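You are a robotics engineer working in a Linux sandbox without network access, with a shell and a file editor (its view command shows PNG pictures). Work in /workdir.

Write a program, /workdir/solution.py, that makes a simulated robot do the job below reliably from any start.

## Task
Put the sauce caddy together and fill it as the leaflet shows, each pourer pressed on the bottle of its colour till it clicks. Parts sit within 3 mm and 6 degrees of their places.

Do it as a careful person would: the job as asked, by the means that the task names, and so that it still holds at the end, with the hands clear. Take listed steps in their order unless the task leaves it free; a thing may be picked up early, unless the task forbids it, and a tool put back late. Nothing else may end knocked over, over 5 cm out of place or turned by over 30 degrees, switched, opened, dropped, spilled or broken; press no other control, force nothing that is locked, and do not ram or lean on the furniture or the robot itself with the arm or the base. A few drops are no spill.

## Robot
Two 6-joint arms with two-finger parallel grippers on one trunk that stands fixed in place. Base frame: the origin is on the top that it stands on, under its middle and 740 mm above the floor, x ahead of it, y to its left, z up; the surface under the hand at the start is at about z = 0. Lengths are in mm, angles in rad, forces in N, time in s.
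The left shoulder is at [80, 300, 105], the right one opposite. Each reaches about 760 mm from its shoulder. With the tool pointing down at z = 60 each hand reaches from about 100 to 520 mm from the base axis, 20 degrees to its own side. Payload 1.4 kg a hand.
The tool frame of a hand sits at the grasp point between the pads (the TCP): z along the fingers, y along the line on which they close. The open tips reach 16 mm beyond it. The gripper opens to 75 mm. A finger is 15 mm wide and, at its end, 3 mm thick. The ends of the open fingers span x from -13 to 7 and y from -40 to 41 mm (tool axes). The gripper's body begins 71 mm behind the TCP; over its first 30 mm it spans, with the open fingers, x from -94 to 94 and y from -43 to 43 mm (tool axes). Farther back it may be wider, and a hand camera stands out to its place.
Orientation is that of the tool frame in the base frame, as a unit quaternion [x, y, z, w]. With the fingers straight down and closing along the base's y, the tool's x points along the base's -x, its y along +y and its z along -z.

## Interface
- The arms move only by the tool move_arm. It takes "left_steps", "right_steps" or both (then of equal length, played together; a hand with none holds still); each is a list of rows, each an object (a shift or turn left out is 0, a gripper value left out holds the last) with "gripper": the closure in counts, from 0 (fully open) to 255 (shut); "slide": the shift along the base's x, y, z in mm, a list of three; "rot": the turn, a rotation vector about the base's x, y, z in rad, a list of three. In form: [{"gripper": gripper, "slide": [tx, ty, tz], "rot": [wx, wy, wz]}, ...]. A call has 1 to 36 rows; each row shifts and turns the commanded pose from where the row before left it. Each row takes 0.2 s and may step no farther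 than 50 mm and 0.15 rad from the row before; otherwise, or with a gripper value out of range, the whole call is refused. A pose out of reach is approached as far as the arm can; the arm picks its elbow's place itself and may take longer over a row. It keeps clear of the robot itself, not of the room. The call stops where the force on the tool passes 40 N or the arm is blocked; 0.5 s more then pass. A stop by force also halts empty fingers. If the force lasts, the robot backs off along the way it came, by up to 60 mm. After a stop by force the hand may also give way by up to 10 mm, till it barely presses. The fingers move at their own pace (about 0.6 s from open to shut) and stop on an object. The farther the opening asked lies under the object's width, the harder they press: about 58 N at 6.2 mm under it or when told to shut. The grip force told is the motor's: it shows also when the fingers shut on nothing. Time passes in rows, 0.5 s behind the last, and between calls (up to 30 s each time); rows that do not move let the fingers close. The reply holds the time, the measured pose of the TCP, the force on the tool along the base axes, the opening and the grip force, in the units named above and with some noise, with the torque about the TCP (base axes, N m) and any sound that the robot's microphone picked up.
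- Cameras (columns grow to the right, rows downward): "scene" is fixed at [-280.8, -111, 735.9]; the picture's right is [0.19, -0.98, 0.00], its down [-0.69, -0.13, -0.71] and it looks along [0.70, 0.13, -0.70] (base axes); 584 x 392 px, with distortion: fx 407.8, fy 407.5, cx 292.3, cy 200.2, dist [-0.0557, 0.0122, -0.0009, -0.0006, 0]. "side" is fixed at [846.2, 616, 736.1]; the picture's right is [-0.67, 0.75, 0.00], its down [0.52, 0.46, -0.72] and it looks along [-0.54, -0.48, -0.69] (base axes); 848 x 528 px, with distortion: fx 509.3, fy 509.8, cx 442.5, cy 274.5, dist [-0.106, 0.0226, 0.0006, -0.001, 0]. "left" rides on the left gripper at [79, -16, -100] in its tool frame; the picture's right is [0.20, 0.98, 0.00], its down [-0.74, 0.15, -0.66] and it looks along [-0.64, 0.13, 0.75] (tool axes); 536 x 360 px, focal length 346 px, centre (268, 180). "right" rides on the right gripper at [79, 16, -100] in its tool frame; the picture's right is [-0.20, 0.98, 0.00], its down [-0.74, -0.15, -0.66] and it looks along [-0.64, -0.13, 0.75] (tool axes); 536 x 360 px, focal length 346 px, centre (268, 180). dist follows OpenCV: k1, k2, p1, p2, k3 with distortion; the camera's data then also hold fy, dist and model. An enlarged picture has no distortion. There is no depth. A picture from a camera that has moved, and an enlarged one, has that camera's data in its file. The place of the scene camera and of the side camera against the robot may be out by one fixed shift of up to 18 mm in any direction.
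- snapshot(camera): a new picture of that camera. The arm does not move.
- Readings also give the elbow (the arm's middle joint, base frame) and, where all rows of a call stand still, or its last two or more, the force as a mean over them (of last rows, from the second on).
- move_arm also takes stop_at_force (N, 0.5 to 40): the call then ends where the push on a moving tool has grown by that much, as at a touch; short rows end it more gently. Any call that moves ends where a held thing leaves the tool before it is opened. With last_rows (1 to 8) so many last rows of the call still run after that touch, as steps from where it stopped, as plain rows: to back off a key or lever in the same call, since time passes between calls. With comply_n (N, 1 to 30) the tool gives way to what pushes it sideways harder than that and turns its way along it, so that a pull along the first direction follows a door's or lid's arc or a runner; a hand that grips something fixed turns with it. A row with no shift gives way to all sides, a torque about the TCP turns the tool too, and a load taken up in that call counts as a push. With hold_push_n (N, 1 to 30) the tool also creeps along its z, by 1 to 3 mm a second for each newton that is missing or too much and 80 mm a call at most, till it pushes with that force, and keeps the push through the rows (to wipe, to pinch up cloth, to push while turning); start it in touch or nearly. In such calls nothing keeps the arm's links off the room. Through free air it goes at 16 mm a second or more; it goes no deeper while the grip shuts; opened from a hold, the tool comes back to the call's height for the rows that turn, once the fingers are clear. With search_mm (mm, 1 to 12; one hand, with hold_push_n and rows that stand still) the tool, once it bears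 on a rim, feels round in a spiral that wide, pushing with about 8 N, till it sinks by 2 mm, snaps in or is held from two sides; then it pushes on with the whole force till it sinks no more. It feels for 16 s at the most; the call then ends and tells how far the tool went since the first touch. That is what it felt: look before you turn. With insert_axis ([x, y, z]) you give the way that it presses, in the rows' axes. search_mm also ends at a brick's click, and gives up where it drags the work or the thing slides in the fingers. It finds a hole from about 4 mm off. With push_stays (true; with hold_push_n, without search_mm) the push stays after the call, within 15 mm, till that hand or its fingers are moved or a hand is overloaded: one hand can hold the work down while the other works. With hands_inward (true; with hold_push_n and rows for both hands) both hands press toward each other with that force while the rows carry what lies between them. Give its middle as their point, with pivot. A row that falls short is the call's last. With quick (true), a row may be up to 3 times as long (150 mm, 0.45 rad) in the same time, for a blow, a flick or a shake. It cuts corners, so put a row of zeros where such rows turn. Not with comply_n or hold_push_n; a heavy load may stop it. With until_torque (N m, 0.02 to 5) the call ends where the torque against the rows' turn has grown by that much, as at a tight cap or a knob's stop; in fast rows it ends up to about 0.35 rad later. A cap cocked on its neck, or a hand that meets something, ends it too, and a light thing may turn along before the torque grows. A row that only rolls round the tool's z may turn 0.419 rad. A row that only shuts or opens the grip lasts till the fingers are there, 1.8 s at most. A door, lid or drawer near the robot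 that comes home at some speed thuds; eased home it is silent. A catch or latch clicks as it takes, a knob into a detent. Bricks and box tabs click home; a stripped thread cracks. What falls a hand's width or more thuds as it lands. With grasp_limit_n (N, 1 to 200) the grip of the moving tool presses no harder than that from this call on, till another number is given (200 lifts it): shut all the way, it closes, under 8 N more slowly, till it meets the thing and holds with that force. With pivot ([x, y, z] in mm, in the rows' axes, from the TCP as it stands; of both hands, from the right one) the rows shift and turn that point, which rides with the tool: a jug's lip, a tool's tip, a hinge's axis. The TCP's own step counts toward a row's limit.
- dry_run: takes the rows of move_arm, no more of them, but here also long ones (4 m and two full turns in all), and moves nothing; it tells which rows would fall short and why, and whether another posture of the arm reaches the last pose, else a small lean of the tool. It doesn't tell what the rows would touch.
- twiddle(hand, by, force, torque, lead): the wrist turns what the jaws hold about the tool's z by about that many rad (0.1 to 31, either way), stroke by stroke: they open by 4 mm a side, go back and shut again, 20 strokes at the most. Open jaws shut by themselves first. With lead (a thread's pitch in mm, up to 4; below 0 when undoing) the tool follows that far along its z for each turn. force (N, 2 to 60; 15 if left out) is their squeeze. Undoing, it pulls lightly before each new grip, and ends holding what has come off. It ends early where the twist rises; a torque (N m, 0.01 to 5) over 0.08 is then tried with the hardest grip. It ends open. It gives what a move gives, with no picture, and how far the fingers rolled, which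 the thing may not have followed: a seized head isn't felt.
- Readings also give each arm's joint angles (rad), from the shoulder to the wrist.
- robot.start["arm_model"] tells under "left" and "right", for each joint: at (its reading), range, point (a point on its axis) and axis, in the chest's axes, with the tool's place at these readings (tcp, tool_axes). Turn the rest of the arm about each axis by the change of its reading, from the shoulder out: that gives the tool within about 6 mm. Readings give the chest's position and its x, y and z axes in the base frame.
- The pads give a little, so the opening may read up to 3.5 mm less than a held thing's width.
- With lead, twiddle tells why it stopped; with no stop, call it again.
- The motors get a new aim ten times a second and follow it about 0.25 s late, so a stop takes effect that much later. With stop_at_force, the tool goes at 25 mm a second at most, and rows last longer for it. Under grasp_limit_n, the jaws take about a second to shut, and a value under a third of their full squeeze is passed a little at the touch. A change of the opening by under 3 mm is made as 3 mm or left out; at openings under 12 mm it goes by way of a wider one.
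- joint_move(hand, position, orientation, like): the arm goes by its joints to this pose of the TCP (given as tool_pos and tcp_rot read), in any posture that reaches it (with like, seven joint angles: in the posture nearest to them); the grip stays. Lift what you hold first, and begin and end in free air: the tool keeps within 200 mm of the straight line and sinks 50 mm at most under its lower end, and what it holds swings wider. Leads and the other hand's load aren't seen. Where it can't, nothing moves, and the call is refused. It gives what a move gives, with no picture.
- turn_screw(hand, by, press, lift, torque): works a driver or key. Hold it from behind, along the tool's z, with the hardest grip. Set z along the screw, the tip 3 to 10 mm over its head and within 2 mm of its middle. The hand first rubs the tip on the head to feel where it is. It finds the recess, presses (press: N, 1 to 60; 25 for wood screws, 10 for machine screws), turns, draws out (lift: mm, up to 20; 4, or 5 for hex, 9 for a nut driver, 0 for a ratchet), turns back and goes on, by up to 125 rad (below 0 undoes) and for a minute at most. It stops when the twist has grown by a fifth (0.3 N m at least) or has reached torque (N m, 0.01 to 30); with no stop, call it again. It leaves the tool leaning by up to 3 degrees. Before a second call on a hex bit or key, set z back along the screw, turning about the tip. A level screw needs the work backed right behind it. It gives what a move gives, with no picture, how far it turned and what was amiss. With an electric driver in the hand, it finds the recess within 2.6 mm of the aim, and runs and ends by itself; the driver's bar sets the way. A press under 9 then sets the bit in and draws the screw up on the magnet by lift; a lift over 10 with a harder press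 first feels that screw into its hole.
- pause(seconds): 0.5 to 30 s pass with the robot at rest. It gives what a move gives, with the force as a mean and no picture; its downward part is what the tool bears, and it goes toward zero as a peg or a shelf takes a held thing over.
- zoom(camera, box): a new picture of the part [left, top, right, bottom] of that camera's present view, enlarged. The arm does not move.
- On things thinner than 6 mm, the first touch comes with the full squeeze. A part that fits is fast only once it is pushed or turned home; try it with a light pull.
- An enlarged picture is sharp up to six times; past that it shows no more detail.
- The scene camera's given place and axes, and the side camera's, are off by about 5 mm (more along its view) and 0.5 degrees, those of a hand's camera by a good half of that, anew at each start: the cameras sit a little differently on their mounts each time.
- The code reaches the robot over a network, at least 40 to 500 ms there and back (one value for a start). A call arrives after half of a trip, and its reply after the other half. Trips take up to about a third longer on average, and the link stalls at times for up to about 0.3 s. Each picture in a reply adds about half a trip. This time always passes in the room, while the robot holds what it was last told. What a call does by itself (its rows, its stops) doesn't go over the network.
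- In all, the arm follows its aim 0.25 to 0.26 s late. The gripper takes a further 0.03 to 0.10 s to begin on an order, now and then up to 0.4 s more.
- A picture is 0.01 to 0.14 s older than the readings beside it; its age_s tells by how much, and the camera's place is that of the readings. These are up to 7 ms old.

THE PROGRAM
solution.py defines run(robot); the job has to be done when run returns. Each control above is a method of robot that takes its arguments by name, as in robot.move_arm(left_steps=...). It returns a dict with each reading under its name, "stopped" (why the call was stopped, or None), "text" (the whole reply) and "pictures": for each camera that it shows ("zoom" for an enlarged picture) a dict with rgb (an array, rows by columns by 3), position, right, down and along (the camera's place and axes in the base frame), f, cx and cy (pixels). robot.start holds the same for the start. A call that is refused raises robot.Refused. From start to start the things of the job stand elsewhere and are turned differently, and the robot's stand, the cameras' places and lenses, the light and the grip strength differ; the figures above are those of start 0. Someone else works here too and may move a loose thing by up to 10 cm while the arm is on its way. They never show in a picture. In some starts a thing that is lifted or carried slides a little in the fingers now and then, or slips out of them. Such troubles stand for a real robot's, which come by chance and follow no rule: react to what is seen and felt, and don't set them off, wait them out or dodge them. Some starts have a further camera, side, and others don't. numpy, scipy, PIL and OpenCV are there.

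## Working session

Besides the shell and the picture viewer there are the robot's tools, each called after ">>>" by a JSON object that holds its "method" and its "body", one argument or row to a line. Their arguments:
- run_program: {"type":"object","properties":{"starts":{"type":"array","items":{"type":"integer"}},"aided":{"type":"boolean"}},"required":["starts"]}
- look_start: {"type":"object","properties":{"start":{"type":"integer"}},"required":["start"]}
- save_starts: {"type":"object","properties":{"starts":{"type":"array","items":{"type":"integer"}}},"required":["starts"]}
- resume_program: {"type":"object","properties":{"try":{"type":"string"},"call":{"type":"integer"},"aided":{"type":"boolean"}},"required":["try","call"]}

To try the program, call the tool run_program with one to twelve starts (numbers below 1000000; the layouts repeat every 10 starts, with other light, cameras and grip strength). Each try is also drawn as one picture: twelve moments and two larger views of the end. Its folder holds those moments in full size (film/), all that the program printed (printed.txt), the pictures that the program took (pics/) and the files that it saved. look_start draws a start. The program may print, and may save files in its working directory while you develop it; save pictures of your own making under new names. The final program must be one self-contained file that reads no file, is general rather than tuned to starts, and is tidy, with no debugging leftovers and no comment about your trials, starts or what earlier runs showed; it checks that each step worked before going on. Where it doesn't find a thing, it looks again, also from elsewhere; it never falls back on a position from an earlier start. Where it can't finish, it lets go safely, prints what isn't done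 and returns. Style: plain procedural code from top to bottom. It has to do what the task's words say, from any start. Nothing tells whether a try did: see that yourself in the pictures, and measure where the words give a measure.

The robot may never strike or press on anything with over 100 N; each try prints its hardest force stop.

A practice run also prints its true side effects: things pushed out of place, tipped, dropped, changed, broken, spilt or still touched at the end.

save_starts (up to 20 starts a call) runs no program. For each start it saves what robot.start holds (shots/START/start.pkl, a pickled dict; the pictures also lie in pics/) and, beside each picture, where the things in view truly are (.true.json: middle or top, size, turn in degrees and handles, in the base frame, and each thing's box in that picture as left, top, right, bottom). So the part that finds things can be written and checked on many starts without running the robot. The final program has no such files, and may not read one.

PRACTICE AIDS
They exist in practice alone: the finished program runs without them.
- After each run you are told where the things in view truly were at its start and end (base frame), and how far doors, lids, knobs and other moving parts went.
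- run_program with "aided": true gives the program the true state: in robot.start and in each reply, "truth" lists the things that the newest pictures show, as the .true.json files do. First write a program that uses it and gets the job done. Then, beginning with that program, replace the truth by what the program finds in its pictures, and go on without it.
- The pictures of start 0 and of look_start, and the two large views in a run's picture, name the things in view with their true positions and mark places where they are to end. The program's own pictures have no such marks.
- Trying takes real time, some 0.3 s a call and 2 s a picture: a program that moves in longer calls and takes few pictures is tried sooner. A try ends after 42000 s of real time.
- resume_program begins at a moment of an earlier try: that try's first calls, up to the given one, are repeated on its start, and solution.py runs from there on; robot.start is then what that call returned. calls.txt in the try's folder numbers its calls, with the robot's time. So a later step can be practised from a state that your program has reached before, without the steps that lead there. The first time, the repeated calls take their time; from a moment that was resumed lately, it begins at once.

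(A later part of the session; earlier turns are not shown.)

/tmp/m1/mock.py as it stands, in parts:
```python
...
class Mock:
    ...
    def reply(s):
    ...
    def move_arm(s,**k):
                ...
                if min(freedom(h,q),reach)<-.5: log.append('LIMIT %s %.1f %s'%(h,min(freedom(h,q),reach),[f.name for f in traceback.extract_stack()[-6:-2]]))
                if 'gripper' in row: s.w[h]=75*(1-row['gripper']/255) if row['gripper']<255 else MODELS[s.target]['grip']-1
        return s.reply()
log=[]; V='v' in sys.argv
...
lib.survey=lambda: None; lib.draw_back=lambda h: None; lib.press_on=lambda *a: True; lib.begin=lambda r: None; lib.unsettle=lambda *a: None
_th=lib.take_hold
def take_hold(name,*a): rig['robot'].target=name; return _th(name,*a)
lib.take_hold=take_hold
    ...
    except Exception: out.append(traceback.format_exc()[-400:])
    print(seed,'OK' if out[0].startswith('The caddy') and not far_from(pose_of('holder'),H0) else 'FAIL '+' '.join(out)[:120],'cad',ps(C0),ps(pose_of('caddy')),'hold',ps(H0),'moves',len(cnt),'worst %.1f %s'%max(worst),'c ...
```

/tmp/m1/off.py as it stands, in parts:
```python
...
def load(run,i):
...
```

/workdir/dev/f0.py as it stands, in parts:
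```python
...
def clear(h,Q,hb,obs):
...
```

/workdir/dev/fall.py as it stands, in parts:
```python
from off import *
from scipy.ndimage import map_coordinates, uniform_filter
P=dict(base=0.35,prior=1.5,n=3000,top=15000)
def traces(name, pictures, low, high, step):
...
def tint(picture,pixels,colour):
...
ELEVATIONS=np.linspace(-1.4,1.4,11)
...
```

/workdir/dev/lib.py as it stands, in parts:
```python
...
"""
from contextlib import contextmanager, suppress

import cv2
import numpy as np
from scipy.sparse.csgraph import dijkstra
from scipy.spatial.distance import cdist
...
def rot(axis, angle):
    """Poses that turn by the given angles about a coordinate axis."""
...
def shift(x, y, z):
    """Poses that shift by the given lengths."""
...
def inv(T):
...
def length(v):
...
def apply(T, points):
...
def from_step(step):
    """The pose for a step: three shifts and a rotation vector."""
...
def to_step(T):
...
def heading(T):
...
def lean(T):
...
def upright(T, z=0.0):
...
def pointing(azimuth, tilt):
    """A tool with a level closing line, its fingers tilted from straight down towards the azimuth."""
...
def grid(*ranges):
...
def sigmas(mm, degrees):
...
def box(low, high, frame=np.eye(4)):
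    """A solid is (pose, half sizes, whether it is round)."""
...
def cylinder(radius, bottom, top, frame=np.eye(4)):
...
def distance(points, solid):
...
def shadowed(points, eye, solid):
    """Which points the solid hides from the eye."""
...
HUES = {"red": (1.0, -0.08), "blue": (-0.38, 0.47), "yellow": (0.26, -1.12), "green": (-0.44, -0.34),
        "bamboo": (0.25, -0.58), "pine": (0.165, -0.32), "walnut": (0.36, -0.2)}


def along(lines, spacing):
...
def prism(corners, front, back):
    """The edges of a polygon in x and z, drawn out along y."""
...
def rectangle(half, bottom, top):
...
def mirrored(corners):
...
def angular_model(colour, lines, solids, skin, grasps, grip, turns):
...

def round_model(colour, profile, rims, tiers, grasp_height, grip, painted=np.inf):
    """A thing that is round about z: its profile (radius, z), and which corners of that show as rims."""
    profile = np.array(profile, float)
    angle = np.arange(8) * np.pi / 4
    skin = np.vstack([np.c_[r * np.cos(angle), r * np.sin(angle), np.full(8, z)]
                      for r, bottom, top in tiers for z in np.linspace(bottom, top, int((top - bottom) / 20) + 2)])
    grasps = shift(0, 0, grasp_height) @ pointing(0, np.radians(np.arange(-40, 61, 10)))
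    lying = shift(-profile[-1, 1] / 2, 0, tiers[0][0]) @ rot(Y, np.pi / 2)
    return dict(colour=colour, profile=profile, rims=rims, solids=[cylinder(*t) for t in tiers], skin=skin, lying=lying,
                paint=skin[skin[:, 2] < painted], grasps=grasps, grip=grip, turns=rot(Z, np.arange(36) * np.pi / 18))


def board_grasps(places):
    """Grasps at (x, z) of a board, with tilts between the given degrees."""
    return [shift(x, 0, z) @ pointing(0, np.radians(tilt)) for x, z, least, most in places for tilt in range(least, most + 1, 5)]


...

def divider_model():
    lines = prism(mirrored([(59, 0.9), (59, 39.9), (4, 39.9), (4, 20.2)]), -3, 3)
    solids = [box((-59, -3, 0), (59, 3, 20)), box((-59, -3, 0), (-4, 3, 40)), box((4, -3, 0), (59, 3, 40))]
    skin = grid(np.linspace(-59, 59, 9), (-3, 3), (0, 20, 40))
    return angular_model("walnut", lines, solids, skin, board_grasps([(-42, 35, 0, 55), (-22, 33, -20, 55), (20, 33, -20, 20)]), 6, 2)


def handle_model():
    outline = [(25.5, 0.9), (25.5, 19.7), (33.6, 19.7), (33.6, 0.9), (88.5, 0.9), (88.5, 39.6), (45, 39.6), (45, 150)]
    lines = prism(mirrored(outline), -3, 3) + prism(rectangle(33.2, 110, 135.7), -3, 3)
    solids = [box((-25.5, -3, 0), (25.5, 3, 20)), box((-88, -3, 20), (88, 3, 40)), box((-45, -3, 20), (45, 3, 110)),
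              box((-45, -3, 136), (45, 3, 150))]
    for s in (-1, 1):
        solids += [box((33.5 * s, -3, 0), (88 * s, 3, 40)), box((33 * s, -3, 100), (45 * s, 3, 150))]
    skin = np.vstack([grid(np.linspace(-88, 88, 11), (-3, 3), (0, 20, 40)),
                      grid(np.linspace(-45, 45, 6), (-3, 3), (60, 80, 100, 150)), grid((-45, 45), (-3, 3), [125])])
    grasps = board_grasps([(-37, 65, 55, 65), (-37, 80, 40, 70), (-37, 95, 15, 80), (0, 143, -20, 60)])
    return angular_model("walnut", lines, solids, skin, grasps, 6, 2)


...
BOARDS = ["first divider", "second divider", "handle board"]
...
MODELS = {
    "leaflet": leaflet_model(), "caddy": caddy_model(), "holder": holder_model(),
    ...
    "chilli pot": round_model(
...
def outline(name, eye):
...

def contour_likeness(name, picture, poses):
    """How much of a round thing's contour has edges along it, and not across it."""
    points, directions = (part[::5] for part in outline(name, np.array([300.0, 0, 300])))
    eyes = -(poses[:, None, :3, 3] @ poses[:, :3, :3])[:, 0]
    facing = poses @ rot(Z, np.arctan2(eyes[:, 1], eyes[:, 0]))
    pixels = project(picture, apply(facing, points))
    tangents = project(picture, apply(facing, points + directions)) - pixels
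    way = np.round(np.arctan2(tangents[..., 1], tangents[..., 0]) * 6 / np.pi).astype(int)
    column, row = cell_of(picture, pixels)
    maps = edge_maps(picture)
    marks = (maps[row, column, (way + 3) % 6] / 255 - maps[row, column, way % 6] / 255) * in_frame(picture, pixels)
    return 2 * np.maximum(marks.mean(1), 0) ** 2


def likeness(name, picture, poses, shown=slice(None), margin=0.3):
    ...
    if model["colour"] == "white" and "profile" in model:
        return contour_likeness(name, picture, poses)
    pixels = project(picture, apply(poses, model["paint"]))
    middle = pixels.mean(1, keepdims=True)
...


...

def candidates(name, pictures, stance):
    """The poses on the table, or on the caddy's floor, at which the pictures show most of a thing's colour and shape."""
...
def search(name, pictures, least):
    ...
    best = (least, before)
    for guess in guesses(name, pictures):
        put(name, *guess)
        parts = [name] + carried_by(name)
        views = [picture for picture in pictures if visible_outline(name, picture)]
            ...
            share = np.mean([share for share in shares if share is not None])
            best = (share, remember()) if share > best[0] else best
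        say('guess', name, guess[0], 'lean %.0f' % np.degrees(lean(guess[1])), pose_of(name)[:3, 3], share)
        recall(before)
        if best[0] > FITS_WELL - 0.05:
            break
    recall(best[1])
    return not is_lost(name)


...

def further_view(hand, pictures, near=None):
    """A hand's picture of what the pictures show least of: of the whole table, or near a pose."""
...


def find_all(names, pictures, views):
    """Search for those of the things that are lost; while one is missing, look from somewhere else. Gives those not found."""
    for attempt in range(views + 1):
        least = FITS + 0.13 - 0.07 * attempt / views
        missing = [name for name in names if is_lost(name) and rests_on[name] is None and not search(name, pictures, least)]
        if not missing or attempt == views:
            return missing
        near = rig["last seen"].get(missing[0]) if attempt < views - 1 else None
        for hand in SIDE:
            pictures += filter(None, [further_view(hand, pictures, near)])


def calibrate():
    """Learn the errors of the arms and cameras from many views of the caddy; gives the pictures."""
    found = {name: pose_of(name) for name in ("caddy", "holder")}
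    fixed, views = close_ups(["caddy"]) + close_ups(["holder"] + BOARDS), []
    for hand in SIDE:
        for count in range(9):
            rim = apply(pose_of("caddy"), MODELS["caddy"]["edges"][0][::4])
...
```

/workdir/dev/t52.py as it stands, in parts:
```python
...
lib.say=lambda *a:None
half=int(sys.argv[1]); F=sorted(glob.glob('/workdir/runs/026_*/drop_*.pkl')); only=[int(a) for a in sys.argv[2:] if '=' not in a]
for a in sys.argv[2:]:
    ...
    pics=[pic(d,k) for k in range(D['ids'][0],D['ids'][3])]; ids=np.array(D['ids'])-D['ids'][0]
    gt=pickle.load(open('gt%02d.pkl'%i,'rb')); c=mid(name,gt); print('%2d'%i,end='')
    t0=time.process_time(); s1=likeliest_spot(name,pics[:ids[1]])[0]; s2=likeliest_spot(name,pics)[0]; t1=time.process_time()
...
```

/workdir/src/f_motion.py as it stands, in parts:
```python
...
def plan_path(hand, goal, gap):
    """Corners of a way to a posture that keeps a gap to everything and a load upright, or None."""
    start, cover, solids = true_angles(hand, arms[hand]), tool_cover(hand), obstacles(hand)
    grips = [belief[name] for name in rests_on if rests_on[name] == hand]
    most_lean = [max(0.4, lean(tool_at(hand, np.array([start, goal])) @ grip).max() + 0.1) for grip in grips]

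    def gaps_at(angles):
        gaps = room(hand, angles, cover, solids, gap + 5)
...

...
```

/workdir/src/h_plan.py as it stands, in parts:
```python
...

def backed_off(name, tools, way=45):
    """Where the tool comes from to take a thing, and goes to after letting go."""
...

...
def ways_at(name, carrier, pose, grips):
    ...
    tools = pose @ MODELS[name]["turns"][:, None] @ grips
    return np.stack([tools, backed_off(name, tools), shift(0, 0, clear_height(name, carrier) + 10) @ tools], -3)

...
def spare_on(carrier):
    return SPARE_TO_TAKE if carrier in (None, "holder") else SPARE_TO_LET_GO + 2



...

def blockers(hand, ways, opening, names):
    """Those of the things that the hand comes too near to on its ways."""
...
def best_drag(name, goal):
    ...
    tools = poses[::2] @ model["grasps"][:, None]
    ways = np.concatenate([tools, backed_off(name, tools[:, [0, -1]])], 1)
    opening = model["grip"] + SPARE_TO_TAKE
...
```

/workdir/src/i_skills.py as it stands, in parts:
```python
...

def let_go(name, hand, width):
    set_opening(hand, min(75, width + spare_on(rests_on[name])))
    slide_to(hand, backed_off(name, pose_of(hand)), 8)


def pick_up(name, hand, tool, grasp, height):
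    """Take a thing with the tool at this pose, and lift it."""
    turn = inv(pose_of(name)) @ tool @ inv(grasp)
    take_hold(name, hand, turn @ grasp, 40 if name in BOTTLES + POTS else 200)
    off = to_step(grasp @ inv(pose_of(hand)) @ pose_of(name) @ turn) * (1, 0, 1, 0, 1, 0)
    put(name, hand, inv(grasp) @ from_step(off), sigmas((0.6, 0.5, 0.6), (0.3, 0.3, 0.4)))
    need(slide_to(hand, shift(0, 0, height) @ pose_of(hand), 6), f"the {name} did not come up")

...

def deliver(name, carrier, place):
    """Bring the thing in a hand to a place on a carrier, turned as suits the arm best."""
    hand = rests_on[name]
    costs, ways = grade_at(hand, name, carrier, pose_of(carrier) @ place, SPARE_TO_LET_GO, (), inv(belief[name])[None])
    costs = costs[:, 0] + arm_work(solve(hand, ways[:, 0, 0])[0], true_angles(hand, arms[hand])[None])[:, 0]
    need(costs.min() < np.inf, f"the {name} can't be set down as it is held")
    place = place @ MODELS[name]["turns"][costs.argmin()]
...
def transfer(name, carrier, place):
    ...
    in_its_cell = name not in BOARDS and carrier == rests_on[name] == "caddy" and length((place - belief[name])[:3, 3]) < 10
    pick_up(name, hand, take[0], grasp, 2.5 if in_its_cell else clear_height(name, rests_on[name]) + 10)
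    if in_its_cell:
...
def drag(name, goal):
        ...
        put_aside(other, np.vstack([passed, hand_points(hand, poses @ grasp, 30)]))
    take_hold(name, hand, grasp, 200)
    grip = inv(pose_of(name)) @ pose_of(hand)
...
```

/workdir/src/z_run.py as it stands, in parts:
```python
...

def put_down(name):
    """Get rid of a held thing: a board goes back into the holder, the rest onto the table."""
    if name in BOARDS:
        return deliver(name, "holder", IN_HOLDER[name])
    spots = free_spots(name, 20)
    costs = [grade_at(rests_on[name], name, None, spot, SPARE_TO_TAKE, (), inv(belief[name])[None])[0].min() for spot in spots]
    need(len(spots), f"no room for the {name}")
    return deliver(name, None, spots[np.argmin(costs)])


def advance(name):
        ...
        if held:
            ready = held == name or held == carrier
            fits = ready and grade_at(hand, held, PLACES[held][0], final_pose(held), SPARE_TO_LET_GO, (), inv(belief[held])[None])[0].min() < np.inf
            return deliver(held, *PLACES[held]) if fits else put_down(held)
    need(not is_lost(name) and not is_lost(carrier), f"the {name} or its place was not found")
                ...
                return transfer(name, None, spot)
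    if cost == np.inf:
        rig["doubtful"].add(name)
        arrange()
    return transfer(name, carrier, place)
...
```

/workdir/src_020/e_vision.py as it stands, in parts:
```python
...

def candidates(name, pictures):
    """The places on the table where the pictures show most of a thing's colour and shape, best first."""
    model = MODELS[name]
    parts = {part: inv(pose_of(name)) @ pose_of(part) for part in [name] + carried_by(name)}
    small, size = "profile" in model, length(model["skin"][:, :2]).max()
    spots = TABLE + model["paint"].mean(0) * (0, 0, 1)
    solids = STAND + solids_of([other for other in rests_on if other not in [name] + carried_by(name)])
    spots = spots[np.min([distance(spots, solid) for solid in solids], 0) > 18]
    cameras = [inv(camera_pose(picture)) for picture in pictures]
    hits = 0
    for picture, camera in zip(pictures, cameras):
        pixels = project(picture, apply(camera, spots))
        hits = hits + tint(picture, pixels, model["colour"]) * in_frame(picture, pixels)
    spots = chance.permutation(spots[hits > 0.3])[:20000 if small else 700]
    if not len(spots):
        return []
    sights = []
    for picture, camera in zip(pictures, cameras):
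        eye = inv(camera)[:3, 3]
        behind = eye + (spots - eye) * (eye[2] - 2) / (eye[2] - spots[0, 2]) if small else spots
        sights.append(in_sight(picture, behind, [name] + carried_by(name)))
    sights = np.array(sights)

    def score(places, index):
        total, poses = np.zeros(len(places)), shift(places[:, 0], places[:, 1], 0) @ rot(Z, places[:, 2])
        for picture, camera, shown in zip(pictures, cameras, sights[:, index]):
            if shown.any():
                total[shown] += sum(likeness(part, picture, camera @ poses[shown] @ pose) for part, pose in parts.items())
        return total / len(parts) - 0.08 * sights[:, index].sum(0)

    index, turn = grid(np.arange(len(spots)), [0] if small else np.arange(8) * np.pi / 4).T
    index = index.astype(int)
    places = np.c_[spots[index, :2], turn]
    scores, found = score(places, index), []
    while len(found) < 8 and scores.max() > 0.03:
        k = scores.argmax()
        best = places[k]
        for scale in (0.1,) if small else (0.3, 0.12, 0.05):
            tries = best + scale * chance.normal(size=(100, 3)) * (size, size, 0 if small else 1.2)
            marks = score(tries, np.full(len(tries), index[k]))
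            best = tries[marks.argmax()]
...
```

```bash
cd /workdir; cp -r src src_026
cat > e_tmp.py <<'EOF'
from ed import *
sub('a_head.py','from contextlib import contextmanager, suppress\n','from contextlib import contextmanager, suppress\nfrom functools import lru_cache\n')
sub('a_head.py','from scipy.sparse.csgraph','from scipy.ndimage import map_coordinates, uniform_filter\nfrom scipy.sparse.csgraph')
func('b_things.py','round_model','''
def round_model(colour, profile, rims, tiers, grasp_height, grip, painted=np.inf):
    """A thing that is round about z: its profile (radius, z), and which corners of that show as rims.

    By its grasps it can be set in its place; its holds are for picking it up however it lies.
    """
    angle, (radius, _, shoulder) = np.arange(8) * np.pi / 4, tiers[0]
    skin = np.vstack([np.c_[r * np.cos(angle), r * np.sin(angle), np.full(8, z)]
                      for r, bottom, top in tiers for z in np.linspace(bottom, top, int((top - bottom) / 20) + 2)])
    grasps = shift(0, 0, grasp_height) @ pointing(0, np.radians(np.arange(-40, 61, 10)))
    height, tilt = grid(np.arange(shoulder % 22 / 2 if shoulder < 22 else 12, shoulder - 7, 22), range(-165, 181, 15)).T
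    holds = shift(0, 0, height) @ pointing(0, np.radians(tilt)) @ shift(0, 0, radius - 25)
    return dict(colour=colour, profile=np.array(profile, float), rims=rims, solids=[cylinder(*tier) for tier in tiers],
                skin=skin, paint=skin[skin[:, 2] < painted], grasps=grasps, grip=grip, holds=holds,
                turns=rot(Z, np.arange(36) * np.pi / 18))
'''.lstrip('\n'))
func('b_things.py','board_grasps','''
def board_model(outlines, solids, skin, places, across):
    """A board is grasped by its faces at places (x, z, least tilt, most tilt).

    It can also be held so upside down, or, lying flat, by its edges at the given x.
    """
    grasps = [shift(x, 0, z) @ pointing(0, np.radians(tilt))
              for x, z, least, most in places for tilt in range(least, most + 1, 5)]
    x, side, tilt = grid(across, (-1, 1), np.radians(range(-40, 41, 10))).T
    by_edges = shift(x, 1 - 16 * np.cos(tilt) - 7 * abs(np.sin(tilt)), 20.4) @ rot(X, np.pi / 2) @ pointing(0, tilt)
    holds = [grasps, shift(0, 0, skin[:, 2].max()) @ rot(X, np.pi) @ grasps, by_edges @ rot(Z, (side > 0) * np.pi)]
    lines = [line for corners in outlines for line in prism(corners, -3, 3)]
    return dict(angular_model("walnut", lines, solids, skin, grasps, 6, 2), holds=np.concatenate(holds))
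'''.lstrip('\n'))
func('b_things.py','divider_model','''
def divider_model():
    outlines = [mirrored([(59, 0.9), (59, 39.9), (4, 39.9), (4, 20.2)])]
    solids = [box((-59, -3, 0), (59, 3, 20)), box((-59, -3, 0), (-4, 3, 40)), box((4, -3, 0), (59, 3, 40))]
    skin = grid(np.linspace(-59, 59, 9), (-3, 3), (0, 20, 40))
    return board_model(outlines, solids, skin, [(-42, 35, 0, 55), (-22, 33, -20, 55), (20, 33, -20, 20)], (-42, -20, 20, 42))
'''.lstrip('\n'))
func('b_things.py','handle_model','''
def handle_model():
    corners = [(25.5, 0.9), (25.5, 19.7), (33.6, 19.7), (33.6, 0.9), (88.5, 0.9), (88.5, 39.6), (45, 39.6), (45, 150)]
    solids = [box((-25.5, -3, 0), (25.5, 3, 20)), box((-88, -3, 20), (88, 3, 40)), box((-45, -3, 20), (45, 3, 110)),
              box((-45, -3, 136), (45, 3, 150))]
    for s in (-1, 1):
        solids += [box((33.5 * s, -3, 0), (88 * s, 3, 40)), box((33 * s, -3, 100), (45 * s, 3, 150))]
    skin = np.vstack([grid(np.linspace(-88, 88, 11), (-3, 3), (0, 20, 40)),
                      grid(np.linspace(-45, 45, 6), (-3, 3), (60, 80, 100, 150)), grid((-45, 45), (-3, 3), [125])])
    places = [(-37, 65, 55, 65), (-37, 80, 40, 70), (-37, 95, 15, 80), (0, 143, -20, 60)]
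    return board_model([mirrored(corners), rectangle(33.2, 110, 135.7)], solids, skin, places, (-64, 64))
'''.lstrip('\n'))
s=open('b_things.py').read().rstrip('\n')+'''


@lru_cache(maxsize=None)
def contours(name):
    """For each of the elevations, 60 points of a thing's outline as seen from there, and their directions."""
    views = [outline(name, 300 * np.array([np.cos(elevation), 0, np.sin(elevation)])) for elevation in ELEVATIONS]
    return np.array([[part[np.linspace(0, len(part) - 1, 60).astype(int)] for part in view] for view in views])


@lru_cache(maxsize=None)
def shell(name):
    """Points spread just under the coloured surface of a thing."""
    model = MODELS[name]
    points = grid(*[np.arange(low + 1.5, high, 3) for low, high in zip(model["paint"].min(0), model["paint"].max(0))])
    depth = -np.min([distance(points, solid) for solid in model["solids"]], 0)
    return chance.permutation(points[(depth > 1) & (depth < 5)])[:80]


def width_at(name, grasp):
    """How wide a thing is between the fingers."""
    return 39 if name in BOARDS and abs(grasp[2, 1]) > 0.5 else MODELS[name]["grip"]


'''
s=s.replace('"walnut": (0.36, -0.2)}\n','"walnut": (0.36, -0.2)}\nELEVATIONS = np.linspace(-1.4, 1.4, 11)\n')
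open('b_things.py','w').write(s)
func('e_vision.py','contour_likeness','''
def contour_likeness(name, picture, poses):
    """How much of a thing's outline has edges along it, and not across it."""
    eyes = -(poses[:, None, :3, 3] @ poses[:, :3, :3])[:, 0]
    elevations = np.arcsin(eyes[:, 2] / length(eyes))
    points, directions = np.moveaxis(contours(name)[abs(elevations[:, None] - ELEVATIONS).argmin(1)], 1, 0)
    facing = poses @ rot(Z, np.arctan2(eyes[:, 1], eyes[:, 0]) * ("profile" in MODELS[name]))
    pixels = project(picture, apply(facing, points))
    tangents = project(picture, apply(facing, points + directions)) - pixels
    way = np.round(np.arctan2(tangents[..., 1], tangents[..., 0]) * 6 / np.pi).astype(int)
    column, row = cell_of(picture, pixels)
    maps = edge_maps(picture)
    return ((maps[row, column, (way + 3) % 6] / 255 - maps[row, column, way % 6] / 255) * in_frame(picture, pixels)).mean(1)
'''.lstrip('\n'))
sub('e_vision.py','        return contour_likeness(name, picture, poses)\n','        return 2 * np.maximum(contour_likeness(name, picture, poses), 0) ** 2\n')
func('e_vision.py','candidates','''
def candidates(name, pictures):
    """The upright poses, on the table or the caddy's floor, at which the pictures show most of a thing's colour and shape."""
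    model, parts = MODELS[name], {part: inv(pose_of(name)) @ pose_of(part) for part in [name] + carried_by(name)}
    small, size = "profile" in model, length(model["skin"][:, :2]).max()
    turns = np.arange(1 if small else 8) * np.pi / 4
    in_caddy = small & (abs(apply(inv(pose_of("caddy")), TABLE)) < (93, 64, 50)).all(1)
    floors = TABLE + np.outer(in_caddy, (0, 0, 6))
    spots = floors + model["paint"].mean(0) * (0, 0, 1)
    cameras, hits = [inv(camera_pose(picture)) for picture in pictures], 0
    for picture, camera in zip(pictures, cameras):
        pixels = project(picture, apply(camera, spots))
        hits = hits + tint(picture, pixels, model["colour"]) * in_frame(picture, pixels)
    solids = STAND + solids_of([other for other in rests_on if other not in parts])
    free = np.min([distance(spots, solid) for solid in solids], 0) > 13
    chosen = chance.permutation(np.flatnonzero(free & ((hits > 0.3) | (model["colour"] == "white"))))
    if name in rig["last seen"]:
        chosen = chosen[np.argsort(length(spots[chosen] - rig["last seen"][name][:3, 3]))]
    chosen = chosen[:16000 // len(turns) // len(parts)]
    if not len(chosen):
        return []
    floors, spots, sights = floors[chosen], spots[chosen], []
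    for picture, camera in zip(pictures, cameras):
        eye = inv(camera)[:3, 3]
        behind = eye + (spots - eye) * (eye[2] - floors[:, 2:] - 2) / (eye[2] - spots[:, 2:])
        sights.append(in_sight(picture, behind if small and name not in rig["last seen"] else spots, parts))
    sights = np.array(sights)

    def score(places, index):
        total, poses = np.zeros(len(places)), shift(*places[:, :3].T) @ rot(Z, places[:, 3])
        for picture, camera, shown in zip(pictures, cameras, sights[:, index]):
            if shown.any():
                total[shown] += sum(likeness(part, picture, camera @ poses[shown] @ pose) for part, pose in parts.items())
        return total / len(parts) - 0.08 * sights[:, index].sum(0)

    index = np.repeat(np.arange(len(spots)), len(turns))
    places = np.c_[floors[index], np.tile(turns, len(spots))]
    scores, found = score(places, index), []
    while len(found) < 8 and scores.max() > 0.03:
        k = scores.argmax()
        best = places[k]
        for scale in (0.1,) if small else (0.3, 0.12, 0.05):
            tries = best + scale * chance.normal(size=(100, 4)) * (size, size, 0, 0 if small else 1.2)
            marks = score(tries, np.full(len(tries), index[k]))
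            best = tries[marks.argmax()]
        found.append((marks.max(), shift(*best[:3]) @ rot(Z, best[3])))
        scores[(length(places[:, :2] - places[k, :2]) < max(size, 35)) & (places[:, 3] == places[k, 3])] = 0
    return [pose for _, pose in sorted(found, key=lambda entry: -entry[0])]


def traces(name, pictures, low, high, step):
    """A grid of points, and how much the pictures speak for a thing being at each, rather than a known one of its colour."""
    colour, axes = MODELS[name]["colour"], [np.arange(a, b, step) for a, b in zip(low, high)]
    points, tints = grid(*axes), []
    for picture in pictures:
        pixels = project(picture, apply(inv(camera_pose(picture)), points))
        shown, values = in_frame(picture, pixels), np.zeros(len(points), "f4")
        values[shown] = tint(picture, pixels[shown], colour)
        tints.append(1.25 * values / (values + 0.25) - 0.4)
    hits = np.argsort(-sum(tints))[:15000]
    total, count, alike = 0, 1.5, solids_of([other for other in rests_on if MODELS[other]["colour"] == colour])
    for picture, values in zip(pictures, tints):
        eye = camera_pose(picture)[:3, 3]
        weights = in_sight(picture, points[hits]) * (1.0 if picture["camera"] in SIDE else 0.6)
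        explained = np.any([shadowed(2 * points[hits] - eye, eye, solid) for solid in alike], 0)
        total, count = total + weights * np.minimum(values[hits], ~explained), count + weights
    field = np.full(len(points), -0.2)
    field[hits] = total / count
    return points, field.reshape([len(axis) for axis in axes])


def likeliest_spot(name, pictures):
    """Where in the room the pictures show most of a lost thing's colour, not far from where it was last seen."""
    size = length(np.ptp(shell(name), axis=0))
    step = 7 if size < 60 else 9
    points, field = traces(name, pictures, TABLE.min(0) + 5, TABLE.max(0) + (0, 0, 130), step)
    amounts = uniform_filter(np.maximum(field, 0) ** 2, int(size / step / 2) + 1, mode="constant").ravel()
    return points[(amounts / (1 + (length(points[:, :2] - rig["last seen"][name][:2, 3]) / 200) ** 2)).argmax()]


def tumbled(name, pictures):
    """The poses in which a thing that may have fallen best matches the colours and edges of the pictures."""
    spot, centring = likeliest_spot(name, pictures), shift(*-shell(name).mean(0))
    size = length(apply(centring, shell(name))).max()
    low, step = np.maximum(spot - 1.5 * size - 10, (-np.inf, -np.inf, 0)), max(2.5, size / 16)
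    points, field = traces(name, pictures, low, spot + 1.5 * size + 10, step)
    near = points[length(points - spot) < size][::20]
    details = [in_sight(picture, near).mean() * min(2, picture["f"] / length(camera_pose(picture)[:3, 3] - spot))
               for picture in pictures]
    views = [pictures[k] for k in np.argsort(details)[-5:]]

    def score(poses, by_edges):
        cells = (apply(poses @ centring, shell(name)) - low) / step
        marks = map_coordinates(field, cells.reshape(-1, 3).T, order=1, cval=-0.3).reshape(len(poses), -1).mean(1)
        for view in views if by_edges else []:
            marks += contour_likeness(name, view, inv(camera_pose(view)) @ poses @ centring) / len(views)
        return marks

    weights = np.maximum(field.ravel(), 0) ** 2 + 1e-9
    poses = shift(*chance.choice(points, 3000, p=weights / weights.sum()).T)
    poses[:, :3, :3] = Rotation.from_quat(chance.normal(size=(len(poses), 4))).as_matrix()
    scores = score(poses, False)
    for kept, count, scale in ((300, 10, 0.25), (150, 20, 0.15), (50, 40, 0.1), (25, 40, 0.05), (25, 30, 0.03)):
        poses = poses[np.argsort(-scores)[:kept]]
        if kept == 50:
            poses = np.concatenate([poses, poses @ rot(X, np.pi)])
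        steps = scale * chance.normal(size=(len(poses), count, 6)) * np.repeat((size / 2, 1), 3)
        steps[:, 0] = 0
        tries = poses[:, None] @ from_step(steps.reshape(-1, 6)).reshape(-1, count, 4, 4)
        marks = score(tries.reshape(-1, 4, 4), scale < 0.2).reshape(-1, count)
        poses, scores = tries[np.arange(len(tries)), marks.argmax(1)], marks.max(1)
    found = []
    for pose in poses[np.argsort(-scores)]:
        if all(lean(inv(other) @ pose) > 0.3 or length((other - pose)[:3, 3]) > size / 4 for other in found):
            found.append(pose)
    return np.array(found[:5]) @ centring
'''.lstrip('\n'))
func('e_vision.py','guesses','''
def what_is_under(name, pose):
    """The caddy or the holder if a part at this pose is over it, else None."""
    middle = apply(pose, shell(name)).mean(0)
    for carrier in ("caddy", "holder") if name in PLACES else ():
        if (abs(apply(inv(pose_of(carrier)), middle[None])[0, :2]) < MODELS[carrier]["skin"].max(0)[:2]).all():
            return carrier
    return None


def guesses(name, pictures):
    """Where a lost thing may be, the likeliest first: what it rests on, its pose, and the sigmas."""
    last = rig["last seen"].get(name)
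    if name in PLACES and last is not None:
        seats = [PLACES[name]] + ([("holder", IN_HOLDER[name])] if name in BOARDS else [])
        for carrier, place in seats:
            if length((pose_of(carrier) @ place - last)[:2, 3]) < 80:
                yield carrier, pose_of(carrier) @ place, sigmas((1.5, 1.5 if name in SMALL else 0.7, 0.3), 0.3)
        for pose in tumbled(name, pictures):
            yield what_is_under(name, pose), pose, sigmas(3, 6)
    for pose in [] if name in BOARDS else candidates(name, pictures)[:8 if last is None else 4]:
        if name == "caddy" and last is not None and np.cos(heading(pose) - heading(last)) < 0:
            pose = pose @ rot(Z, np.pi)
        yield "caddy" if pose[2, 3] > 3 else None, pose, on_table(6, 0 if name in SMALL else 6)
'''.lstrip('\n'))
sub('e_vision.py','''    for guess in guesses(name, pictures):
        put(name, *guess)
''','''    for carrier, pose, sigma in guesses(name, pictures):
        put(name, carrier, inv(pose_of(carrier)) @ pose, sigma)
''')
sub('e_vision.py','''            best = (share, remember()) if share > best[0] else best
        say('guess', name, guess[0], 'lean %.0f' % np.degrees(lean(guess[1])), pose_of(name)[:3, 3], share)
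''','''            best = (share + 0.02, remember()) if share > best[0] else best
        say('guess', name, carrier, 'lean %.0f' % np.degrees(lean(pose_of(name))), pose_of(name)[:3, 3], share)
''')
sub('e_vision.py','        if best[0] > FITS_WELL - 0.05:\n            break\n    recall(best[1])\n    return not is_lost','        if best[0] > FITS_WELL - 0.03:\n            break\n    recall(best[1])\n    return not is_lost')
func('g_survey.py','further_view','''
def further_view(hand, pictures, near=None, radius=None):
    """A hand's picture of what the pictures show least of: of the whole table, or within a radius of a pose."""
    spots = TABLE[::23 if near is None else 5] + (0, 0, 20)
    reach = length(spots[:, :2] - (60, 300 * SIDE[hand]))
    spots = spots[(reach < 620) & (abs(spots[:, 1] - 50) < 370) & (spots[:, 0] > -100) if near is None
                  else length(spots[:, :2] - near[:2, 3]) < radius]
    spots = spots[np.min([distance(spots, solid) for solid in STAND + solids_of(rests_on)], 0) > 13]
    if not len(spots):
        return None
    looks = sum(in_sight(picture, spots) * (1.0 if picture["camera"] in SIDE else 0.4) for picture in pictures)
    return view_of(hand, spots[looks <= np.percentile(looks, 25)], 280 if near is None else 200, 480, 25, pictures)


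def look_for(name, pictures):
    """Add views from near by of where a part that has gone missing most likely is."""
    spot, size = likeliest_spot(name, pictures), length(np.ptp(shell(name), axis=0)) / 2
    pictures += filter(None, [take_picture(camera, spot, size + 40) for camera in rig["fixed"]])
    for hand in ("left", "left", "right", "right"):
        points = spot + chance.normal(0, size / 3, (40, 3)) * (1, 1, 0.3)
        pictures += filter(None, [view_of(hand, points, 150 + size, 400, 30, pictures)])
'''.lstrip('\n'))
func('g_survey.py','find_all','''
def find_all(names, pictures, views):
    """Search for those of the things that are lost, from more and more sides. Gives those not found."""
    for attempt in range(views + 1):
        missing = []
        for name in names:
            if is_lost(name) and rests_on[name] is None:
                strayed = name in PLACES and name in rig["last seen"]
                if strayed:
                    look_for(name, pictures)
                if not search(name, pictures, np.interp(attempt, (0, views), (0.69, 0.6) if strayed else (0.63, 0.56))):
                    missing.append(name)
        if not missing or attempt == views:
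            return missing
        near = rig["last seen"].get(missing[0]) if attempt < views - 1 else None
        for hand in SIDE:
            pictures += filter(None, [further_view(hand, pictures, near, 120 + 60 * attempt)])
'''.lstrip('\n'))
EOF
python3 e_tmp.py && ./build.sh dbg && cd dev && python3 - <<'EOF'
from lib import *
np.set_printoptions(precision=2,suppress=True)
for n in ('red bottle','red pourer','chilli pot','pepper shaker','toothpick pot','first divider','handle board'):
    H=MODELS[n]['holds']; print(n,len(H),np.unique((H@shift(0,0,25-MODELS[n]['solids'][0][1][0]))[:,2,3].round()) if n in SMALL else H[-5], shell(n).shape)
EOF
```

```text
red bottle 72 [12. 34. 56.] (80, 3)
red pourer 24 [8.] (80, 3)
chilli pot 48 [12. 34.] (80, 3)
pepper shaker 72 [12. 34. 56.] (80, 3)
toothpick pot 72 [12. 34. 56.] (80, 3)
first divider 146 [[  1.    0.    0.   42. ]
 [ -0.   -0.    1.  -15. ]
 [  0.   -1.   -0.   20.4]
 [  0.    0.    0.    1. ]] (80, 3)
handle board 118 [[  1.    0.    0.   64. ]
 [ -0.   -0.    1.  -15. ]
 [  0.   -1.   -0.   20.4]
 [  0.    0.    0.    1. ]] (80, 3)
```

```bash
cd /workdir; cat > e_tmp.py <<'EOF'
from ed import *
sub('b_things.py','grid(np.arange(shoulder % 22 / 2 if shoulder < 22 else 12, shoulder - 7, 22), range(-165, 181, 15)).T','grid(np.arange(8, shoulder - 7, 15), range(-165, 181, 15)).T')
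sub('f_motion.py','''    most_lean = [max(0.4, lean(tool_at(hand, np.array([start, goal])) @ grip).max() + 0.1) for grip in grips]
''','''    most_lean = [max(0.4, lean(tool_at(hand, np.array([start, goal])) @ grip).max() + 0.1) for grip in grips]
    grips = [grip for grip, most in zip(grips, most_lean) if most < 0.8]
''')
sub('f_motion.py','keeps a gap to everything and a load upright, or None','keeps a gap to everything and an upright load upright, or None')
func('h_plan.py','backed_off','''
def backed_off(name, carrier, tools):
    """Where the tool comes from to take a thing from its carrier, and goes to after letting go."""
    if name in SMALL and carrier not in SIDE:
        return shift(0, 0, 45) @ tools
    return tools @ shift(0, 0, -110 if carrier in SIDE else -45)
'''.lstrip('\n'))
sub('h_plan.py','backed_off(name, tools), shift','backed_off(name, carrier, tools), shift')
sub('h_plan.py','backed_off(name, tools[:, [0, -1]])','backed_off(name, None, tools[:, [0, -1]])')
sub('h_plan.py','''    model = MODELS[name]
    ways = ways_at(name, carrier, pose, model["grasps"] if grips is None else grips)
    solids = obstacles(hand, [name, *carried_by(name), *ignore], PARKED[OTHER[hand]])
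    return grade(hand, ways, min(75, model["grip"] + spare), solids), ways
''','''    grips = MODELS[name]["grasps"] if grips is None else grips
    ways = ways_at(name, carrier, pose, grips)
    solids = obstacles(hand, [name, *carried_by(name), *ignore], PARKED[OTHER[hand]])
    return grade(hand, ways, width_at(name, grips[0]) + spare, solids), ways
''')
sub('h_plan.py','''    return SPARE_TO_TAKE if carrier in (None, "holder") else SPARE_TO_LET_GO + 2

''','''    return SPARE_TO_LET_GO + 2 if carrier in ["caddy", *BOTTLES] else SPARE_TO_TAKE
''')
sub('h_plan.py','def blockers(','''def hand_gaps(name, giver, hold, grasps):
    """How near the two hands come to each other while one takes a thing, by each of the grasps, from the other's hold."""
    sets = []
    for hand, tools in ((giver, hold[None]), (OTHER[giver], grasps)):
        balls = hand_balls(hand, width_at(name, tools[0]) + SPARE_TO_TAKE / 2)
        sets.append((apply(tools, balls[:, :3]), balls[:, 3] + 2))
    (giving, giving_radii), (taking, taking_radii) = sets
    return np.array([(cdist(giving[0], balls) - giving_radii[:, None] - taking_radii).min() for balls in taking])


def best_handover(name, giver, hold):
    """The cheapest way to pass a thing to the other hand in the air: cost, the thing's pose then, and that hand's grasp."""
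    taker, model = OTHER[giver], MODELS[name]
    turns = model["turns"][::3 if name in SMALL else 1]
    grasps = (turns[:, None] @ model["grasps"]).reshape(-1, 4, 4)
    onwards = grade_at(taker, name, PLACES[name][0], final_pose(name), SPARE_TO_LET_GO, ())[0].min(0)
    onwards = np.minimum(onwards, 2 * DETOUR + 10 * (np.pi - lean(model["grasps"])) ** 2)
    gaps = hand_gaps(name, giver, hold, grasps)
    costs = (np.tile(onwards, len(turns)) + (12 / np.maximum(gaps, 0.1)) ** 2)[gaps > 2]
    grasps = grasps[gaps > 2]
    poses = shift(*chance.uniform((230, -120, 200), (430, 120, 330), (2000, 3)).T)
    poses[:, :3, :3] = Rotation.from_quat(chance.normal(size=(len(poses), 4))).as_matrix()
    giving = np.stack([poses @ hold, backed_off(name, giver, poses @ hold)], 1)
    margins = solve(giver, giving)[1].min(1)
    poses, giving, margins = poses[margins > 8], giving[margins > 8], margins[margins > 8]
    taking = np.stack([poses[:, None] @ grasps, backed_off(name, giver, poses[:, None] @ grasps)], 2)
    margins = np.minimum(margins[:, None], solve(taker, taking)[1].min(2))
    costs = costs + (15 / np.maximum(margins, 0.1)) ** 2 + lean(poses)[:, None] / 3
    for k, j in np.c_[np.unravel_index(np.argsort(costs, None)[:30], costs.shape)]:
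        angles = {giver: solve(giver, giving[k])[0], taker: solve(taker, taking[k, j])[0]}
        if margins[k, j] > 5 and all(room(hand, angles[hand][1:], hand_balls(hand, 60),
                                          obstacles(hand, [name], angles[OTHER[hand]][0])) > 20 for hand in SIDE):
            return costs[k, j], poses[k], grasps[j]
    return np.inf, None, None


def best_hold(name):
    """The cheapest way to pick a thing up however it lies and pass it to the other hand: cost, hand, tool pose and hold."""
    holds, options = MODELS[name]["holds"], []
    widths = np.array([width_at(name, hold) for hold in holds])
    for hand in SIDE:
        for width in set(widths):
            costs, ways = grade_at(hand, name, rests_on[name], pose_of(name), spare_on(rests_on[name]), (), holds[widths == width])
            options += [(costs[turn, k], hand, ways[turn, k, 0], holds[widths == width][k])
                        for k, turn in enumerate(costs.argmin(0))]
    best = (np.inf, None, None, None)
    for cost, hand, tool, hold in sorted(options, key=lambda option: option[0])[:25]:
        if cost + 1 < best[0]:
            best = min(best, (cost + best_handover(name, hand, hold)[0], hand, tool, hold), key=lambda option: option[0])
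    return best


def blockers(''')
func('i_skills.py','take_hold','''
def take_hold(name, hand, grasp):
    """Close a hand on a thing; the grasp is the tool's pose in the thing's frame."""
    carrier, width = rests_on[name], width_at(name, grasp)
    park(OTHER[hand])
    set_opening(hand, width + spare_on(carrier))
    need(travel(hand, solve(hand, backed_off(name, carrier, pose_of(name) @ grasp))[0]), f"no way to the {name}")
    unsettle(name)
    names = [other for other in (carrier, name) if other in MODELS]
    need(look(hand, names, name in BOARDS or carrier in SIDE), f"the {name} is not where it was")
    slide_to(hand, backed_off(name, carrier, pose_of(name) @ grasp))
    reached = slide_to(hand, pose_of(name) @ grasp, 5, stop_at_force=12)
    if reached:
        settle(hand, pose_of(name) @ grasp, 0.6)
        set_opening(hand, 0, grasp_limit_n=40 if name in BOTTLES + POTS else 200)
    else:
        shun(hand)
    say('gripped', name, 'width', arms[hand]['opening'], 'force', rig['reply'][hand + '_grasp_force'])
    if not (reached and width - 5 < arms[hand]["opening"] < width + 3):
        rig["doubtful"].add(name)
        let_go(name, hand, width)
        raise Setback(f"the fingers missed the {name}")
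'''.lstrip('\n'))
func('i_skills.py','let_go','''
def let_go(name, hand, width):
    set_opening(hand, width + spare_on(rests_on[name]))
    slide_to(hand, backed_off(name, rests_on[name], pose_of(hand)), 8)


def grasp_thing(name, hand, grasp):
    """Take hold of a thing so that it moves with the hand from now on."""
    take_hold(name, hand, grasp)
    off = to_step(inv(pose_of(hand)) @ pose_of(name) @ grasp) * (1, 0, 1, 0, 1, 0)
    put(name, hand, from_step(off) @ inv(grasp), sigmas(0.55, 0.35))
'''.lstrip('\n'))
func('i_skills.py','pick_up','''
def pick_up(name, hand, tool, height):
    """Take a thing with the tool at this pose, and lift it."""
    grasp_thing(name, hand, inv(pose_of(name)) @ tool)
    need(slide_to(hand, shift(0, 0, height) @ pose_of(hand), 6), f"the {name} did not come up")


def hand_over(name):
    """Pass a held thing to the other hand, which takes it so that it can set it upright."""
    giver, hold = rests_on[name], inv(belief[name])
    cost, pose, grasp = best_handover(name, giver, hold)
    need(cost < np.inf, f"the {name} can't be set down as it is held")
    say('plan handover', name, giver, 'cost %.1f tilts %.0f %.0f' % (cost, 180 - np.degrees(lean(hold)), 180 - np.degrees(lean(grasp))), pose[:3, 3], hand_gaps(name, giver, hold, grasp[None]))
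    need(travel(giver, solve(giver, pose @ hold)[0]), f"no way for the {name}")
    unsettle(name, 2)
    grasp_thing(name, OTHER[giver], grasp)
    let_go(name, giver, width_at(name, hold))
    park(giver)
'''.lstrip('\n'))
sub('i_skills.py','''def deliver(name, carrier, place):
    """Bring the thing in a hand to a place on a carrier, turned as suits the arm best."""
    hand = rests_on[name]
    costs, ways = grade_at(hand, name, carrier, pose_of(carrier) @ place, SPARE_TO_LET_GO, (), inv(belief[name])[None])
    costs = costs[:, 0] + arm_work(solve(hand, ways[:, 0, 0])[0], true_angles(hand, arms[hand])[None])[:, 0]
''','''def leaving_costs(name, carrier, place):
    """What it costs to leave a held thing at a place on a carrier, for each of its like-looking turns."""
    hand = rests_on[name]
    costs, ways = grade_at(hand, name, carrier, pose_of(carrier) @ place, SPARE_TO_LET_GO, (), inv(belief[name])[None])
    return costs[:, 0] + arm_work(solve(hand, ways[:, 0, 0])[0], true_angles(hand, arms[hand])[None])[:, 0]


def deliver(name, carrier, place):
    """Bring the thing in a hand to a place on a carrier, turned as suits the arm best."""
    costs = leaving_costs(name, carrier, place)
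''')
sub('i_skills.py','pick_up(name, hand, take[0], grasp, 2.5','pick_up(name, hand, take[0], 2.5')
sub('i_skills.py','take_hold(name, hand, grasp, 200)','take_hold(name, hand, grasp)')
func('z_run.py','put_down','''
def put_down(name):
    """Get rid of a held thing: a board into the holder, the rest onto the table, or else into the other hand."""
    carrier, places = ("holder", [IN_HOLDER[name]]) if name in BOARDS else (None, free_spots(name, 20))
    costs = [leaving_costs(name, carrier, place).min() for place in places]
    if min(costs, default=np.inf) < 8 * DETOUR:
        deliver(name, carrier, places[np.argmin(costs)])
    else:
        hand_over(name)
'''.lstrip('\n'))
sub('z_run.py','''            ready = held == name or held == carrier
            fits = ready and grade_at(hand, held, PLACES[held][0], final_pose(held), SPARE_TO_LET_GO, (), inv(belief[held])[None])[0].min() < np.inf
''','''            fits = held in (name, carrier) and leaving_costs(held, *PLACES[held]).min() < 8 * DETOUR
''')
sub('z_run.py','''    if cost == np.inf:
        rig["doubtful"].add(name)
''','''        if lean(pose_of(name)) > 0.1:
            hold_cost, hand, tool, _ = best_hold(name)
            say('plan hold', name, hand, 'cost %.1f instead of %.1f' % (hold_cost, cost))
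            if hold_cost + DETOUR < cost:
                pick_up(name, hand, tool, clear_height(name, rests_on[name]) + 10)
                return hand_over(name)
    if cost == np.inf:
        rig["doubtful"].add(name)
''')
EOF
python3 e_tmp.py && ./build.sh dbg && cd dev && cat > t54.py <<'EOF'
# kinematic recovery from the true poses of the drop samples
from mock import *
half=int(sys.argv[1]); F=sorted(glob.glob('/workdir/runs/026_*/drop_*.pkl')); only=[int(a) for a in sys.argv[2:] if a.isdigit()]
plans=[]
def say2(*a):
    t=' '.join(map(str,a))
    if a[0].startswith('plan') or a[0]=='SETBACK': plans.append(t.replace(name,'').replace('plan ','').replace('cost ','')[:60])
lib.say=say2; lib.recover=lambda: None
np.set_printoptions(precision=0)
for j,i in enumerate(only or range(len(F))):
    if j%2!=half: continue
    f=F[i]; D=pickle.load(open(f,'rb')); run=f.split('/')[-2]; d=load(run,D['ids'][3]-1); name=D['name']; rig['unknown']=[]
    gt=pickle.load(open('gt%02d.pkl'%i,'rb')); c=what_is_under(name,gt); put(name,c,inv(pose_of(c))@gt,sigmas(1,1))
    R_=Mock(); rig['robot']=R_; log.clear(); plans.clear()
    for h in SIDE: arms[h]['aim']=R_.T[h]
    note(R_.reply()); t0=time.process_time(); res='OK'
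    try:
        for _ in range(5):
            if misplacement(name)>.9: advance(name)
        if misplacement(name)>.9: res='UNDONE'
    except Setback as s: res='FAIL %s'%s
    except Exception: res=traceback.format_exc()[-300:]
    print('%2d'%i,name[:10],'%.0f'%np.degrees(lean(gt)),c,res,'cpu %.0f'%(time.process_time()-t0),'|',' ; '.join(plans)[:170],log[:2],flush=True)
EOF
python3 - <<'EOF'
s=open('/workdir/dev/mock.py').read()
s=s.replace("def take_hold(name,*a): rig['robot'].target=name; return _th(name,*a)","def take_hold(name,hand,grasp): rig['robot'].target=width_at(name,grasp); return _th(name,hand,grasp)").replace("MODELS[s.target]['grip']-1","s.target-1")
open('/workdir/dev/mock.py','w').write(s)
EOF
../two.sh t54.py | sort -n | sed 's/  */ /g' | cut -c1-230
```

```text
 0 chilli pot 90 None OK cpu 5 | pepper shaker right 0.4 tilt 10 [ 0. 0. 60.] ; hold right 1.6 instead of 3.4 ; right 3.4 tilt 40 [ 0. 0. 60.] []
 1 first divi 26 caddy OK cpu 0 | left 0.6 tilt 20 [20. 0. 33.] []
 2 handle boa 82 caddy OK cpu 1 | hold left 3.5 instead of 6.6 ; handover left 2.1 tilts 90 40 [361. 101. 244.] [31.] []
 3 pepper sha 90 None OK cpu 4 | hold left 2.3 instead of 3.1 ; left 3.1 tilt 40 [ 0. 0. 60.] []
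 4 second div 90 None OK cpu 1 | hold left 3.0 instead of inf ; handover left 2.6 tilts 90 55 [422. 93. 241.] [18.] []
 5 toothpick 90 None OK cpu 3 | hold right 1.7 instead of 3.1 ; left 3.1 tilt 40 [ 0. 0. 60.] []
 6 blue bottl 0 None OK cpu 1 | right 0.5 tilt 10 [ 0. 0. 64.] []
 7 handle boa 112 caddy OK cpu 1 | hold left 3.5 instead of inf ; handover left 0.9 tilts 90 20 [362. 42. 311.] [63.] []
 8 red bottle 90 None OK cpu 3 | hold right 3.5 instead of 5.1 ; right 5.1 tilt 60 [ 0. 0. 64.] []
 9 second div 5 None OK cpu 1 | right 0.8 tilt 15 [-22. 0. 33.] []
10 yellow bot 0 None OK cpu 1 | right 0.6 tilt 10 [ 0. 0. 64.] []
11 blue bottl 18 caddy OK cpu 1 | left 0.9 tilt 20 [ 0. 0. 64.] []
12 chilli pot 0 None OK cpu 1 | left 0.8 tilt 10 [ 0. 0. 60.] []
13 pepper sha 91 None FAIL the pepper shaker is out of reach cpu 7 | hold None inf instead of inf []
14 red bottle 58 None OK cpu 5 | hold right 1.9 instead of inf ; handover right 1.7 tilts 60 20 [425. -37. 252.] [16.] []
15 toothpick 90 None OK cpu 5 | hold left 6.3 instead of inf ; handover left 6.1 tilts 105 0 [313. 38. 254.] [17.] ; left 1.1 tilt 20 [ 0. 0. 60.] []
16 yellow bot 90 None OK cpu 4 | hold left 4.9 instead of inf ; handover left 3.5 tilts 135 40 [262. 84. 293.] [8.] []
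17 blue poure 91 None FAIL the blue pourer is out of reach cpu 7 | hold None inf instead of inf []
18 chilli pot 89 None OK cpu 4 | hold left 4.0 instead of 2.8 ; left 2.8 tilt 60 [ 0. 0. 60.] []
19 pepper sha 0 None OK cpu 1 | right 1.7 tilt 10 [ 0. 0. 60.] []
20 red pourer 129 None OK cpu 4 | hold right 15.1 instead of inf ; handover right 8.7 tilts 105 10 [367. 10. 320.] [7.] ; right 1.5 tilt 30 [ 0. 0. 19.] []
21 toothpick 0 caddy OK cpu 1 | right 1.3 tilt 0 [ 0. 0. 60.] []
22 yellow pou 90 None FAIL the yellow pourer is out of reach cpu 7 | hold None inf instead of inf []
23 blue bottl 0 None OK cpu 1 | right 0.6 tilt 10 [ 0. 0. 64.] []
24 chilli pot 0 caddy OK cpu 0 | right 1.2 tilt 20 [ 0. 0. 60.] []
25 pepper sha 91 None OK cpu 3 | hold left 3.7 instead of inf ; handover left 1.9 tilts 135 10 [271. 34. 242.] [18.] []
26 red bottle 68 caddy OK cpu 1 | right 2.2 tilt 50 [ 0. 0. 64.] []
27 toothpick 90 None OK cpu 3 | hold left 2.1 instead of inf ; handover left 2.1 tilts 105 10 [360. 33. 249.] [14.] ["LIMIT right -1.4 ['advance', 'deliver', 'lead_in', 'travel']"]
28 yellow bot 0 caddy OK cpu 1 | right 1.0 tilt 20 [ 0. 0. 64.] []
29 blue poure 0 None OK cpu 5 | chilli pot left 0.3 tilt 0 [ 0. 0. 60.] ; left 0.6 tilt 10 [ 0. 0. 19.] []
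30 chilli pot 89 None FAIL the chilli pot is out of reach cpu 6 | hold None inf instead of inf []
31 pepper sha 91 None OK cpu 9 | hold left 8.0 instead of inf ; handover left 6.6 tilts 105 10 [420. -49. 208.] [13.] ; right 0.4 tilt 10 [ 0. 0. 60.] ; left 0.9 tilt 0 [ 0. 0. 60.] []
32 red pourer 127 None OK cpu 4 | hold left 4.9 instead of inf ; handover left 5.6 tilts 135 20 [398. 49. 273.] [8.] []
33 toothpick 90 None OK cpu 5 | hold right 1.6 instead of inf ; handover right 1.5 tilts 90 20 [320. -61. 309.] [32.] []
34 yellow pou 126 None OK cpu 4 | hold right 29.3 instead of inf ; handover right 27.7 tilts 135 30 [344. -5. 224.] [2.] []
35 blue bottl 90 None OK cpu 6 | yellow bottle left 0.3 tilt 0 [ 0. 0. 64.] ; hold right 1.4 instead of 2.8 ; left 2.8 tilt 40 [ 0. 0. 64.] []
36 chilli pot 90 None OK cpu 4 | hold left 2.0 instead of 2.8 ; left 2.8 tilt 60 [ 0. 0. 60.] []
37 handle boa 90 caddy OK cpu 1 | hold left 4.1 instead of inf ; handover left 3.8 tilts 90 75 [424. 114. 246.] [67.] []
38 red bottle 90 None OK cpu 6 | chilli pot right 0.4 tilt 10 [ 0. 0. 60.] ; hold right 1.4 instead of 3.7 ; right 3.7 tilt 60 [ 0. 0. 64.] []
39 yellow bot 90 None FAIL the blue pourer is out of reach cpu 2 | []
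```

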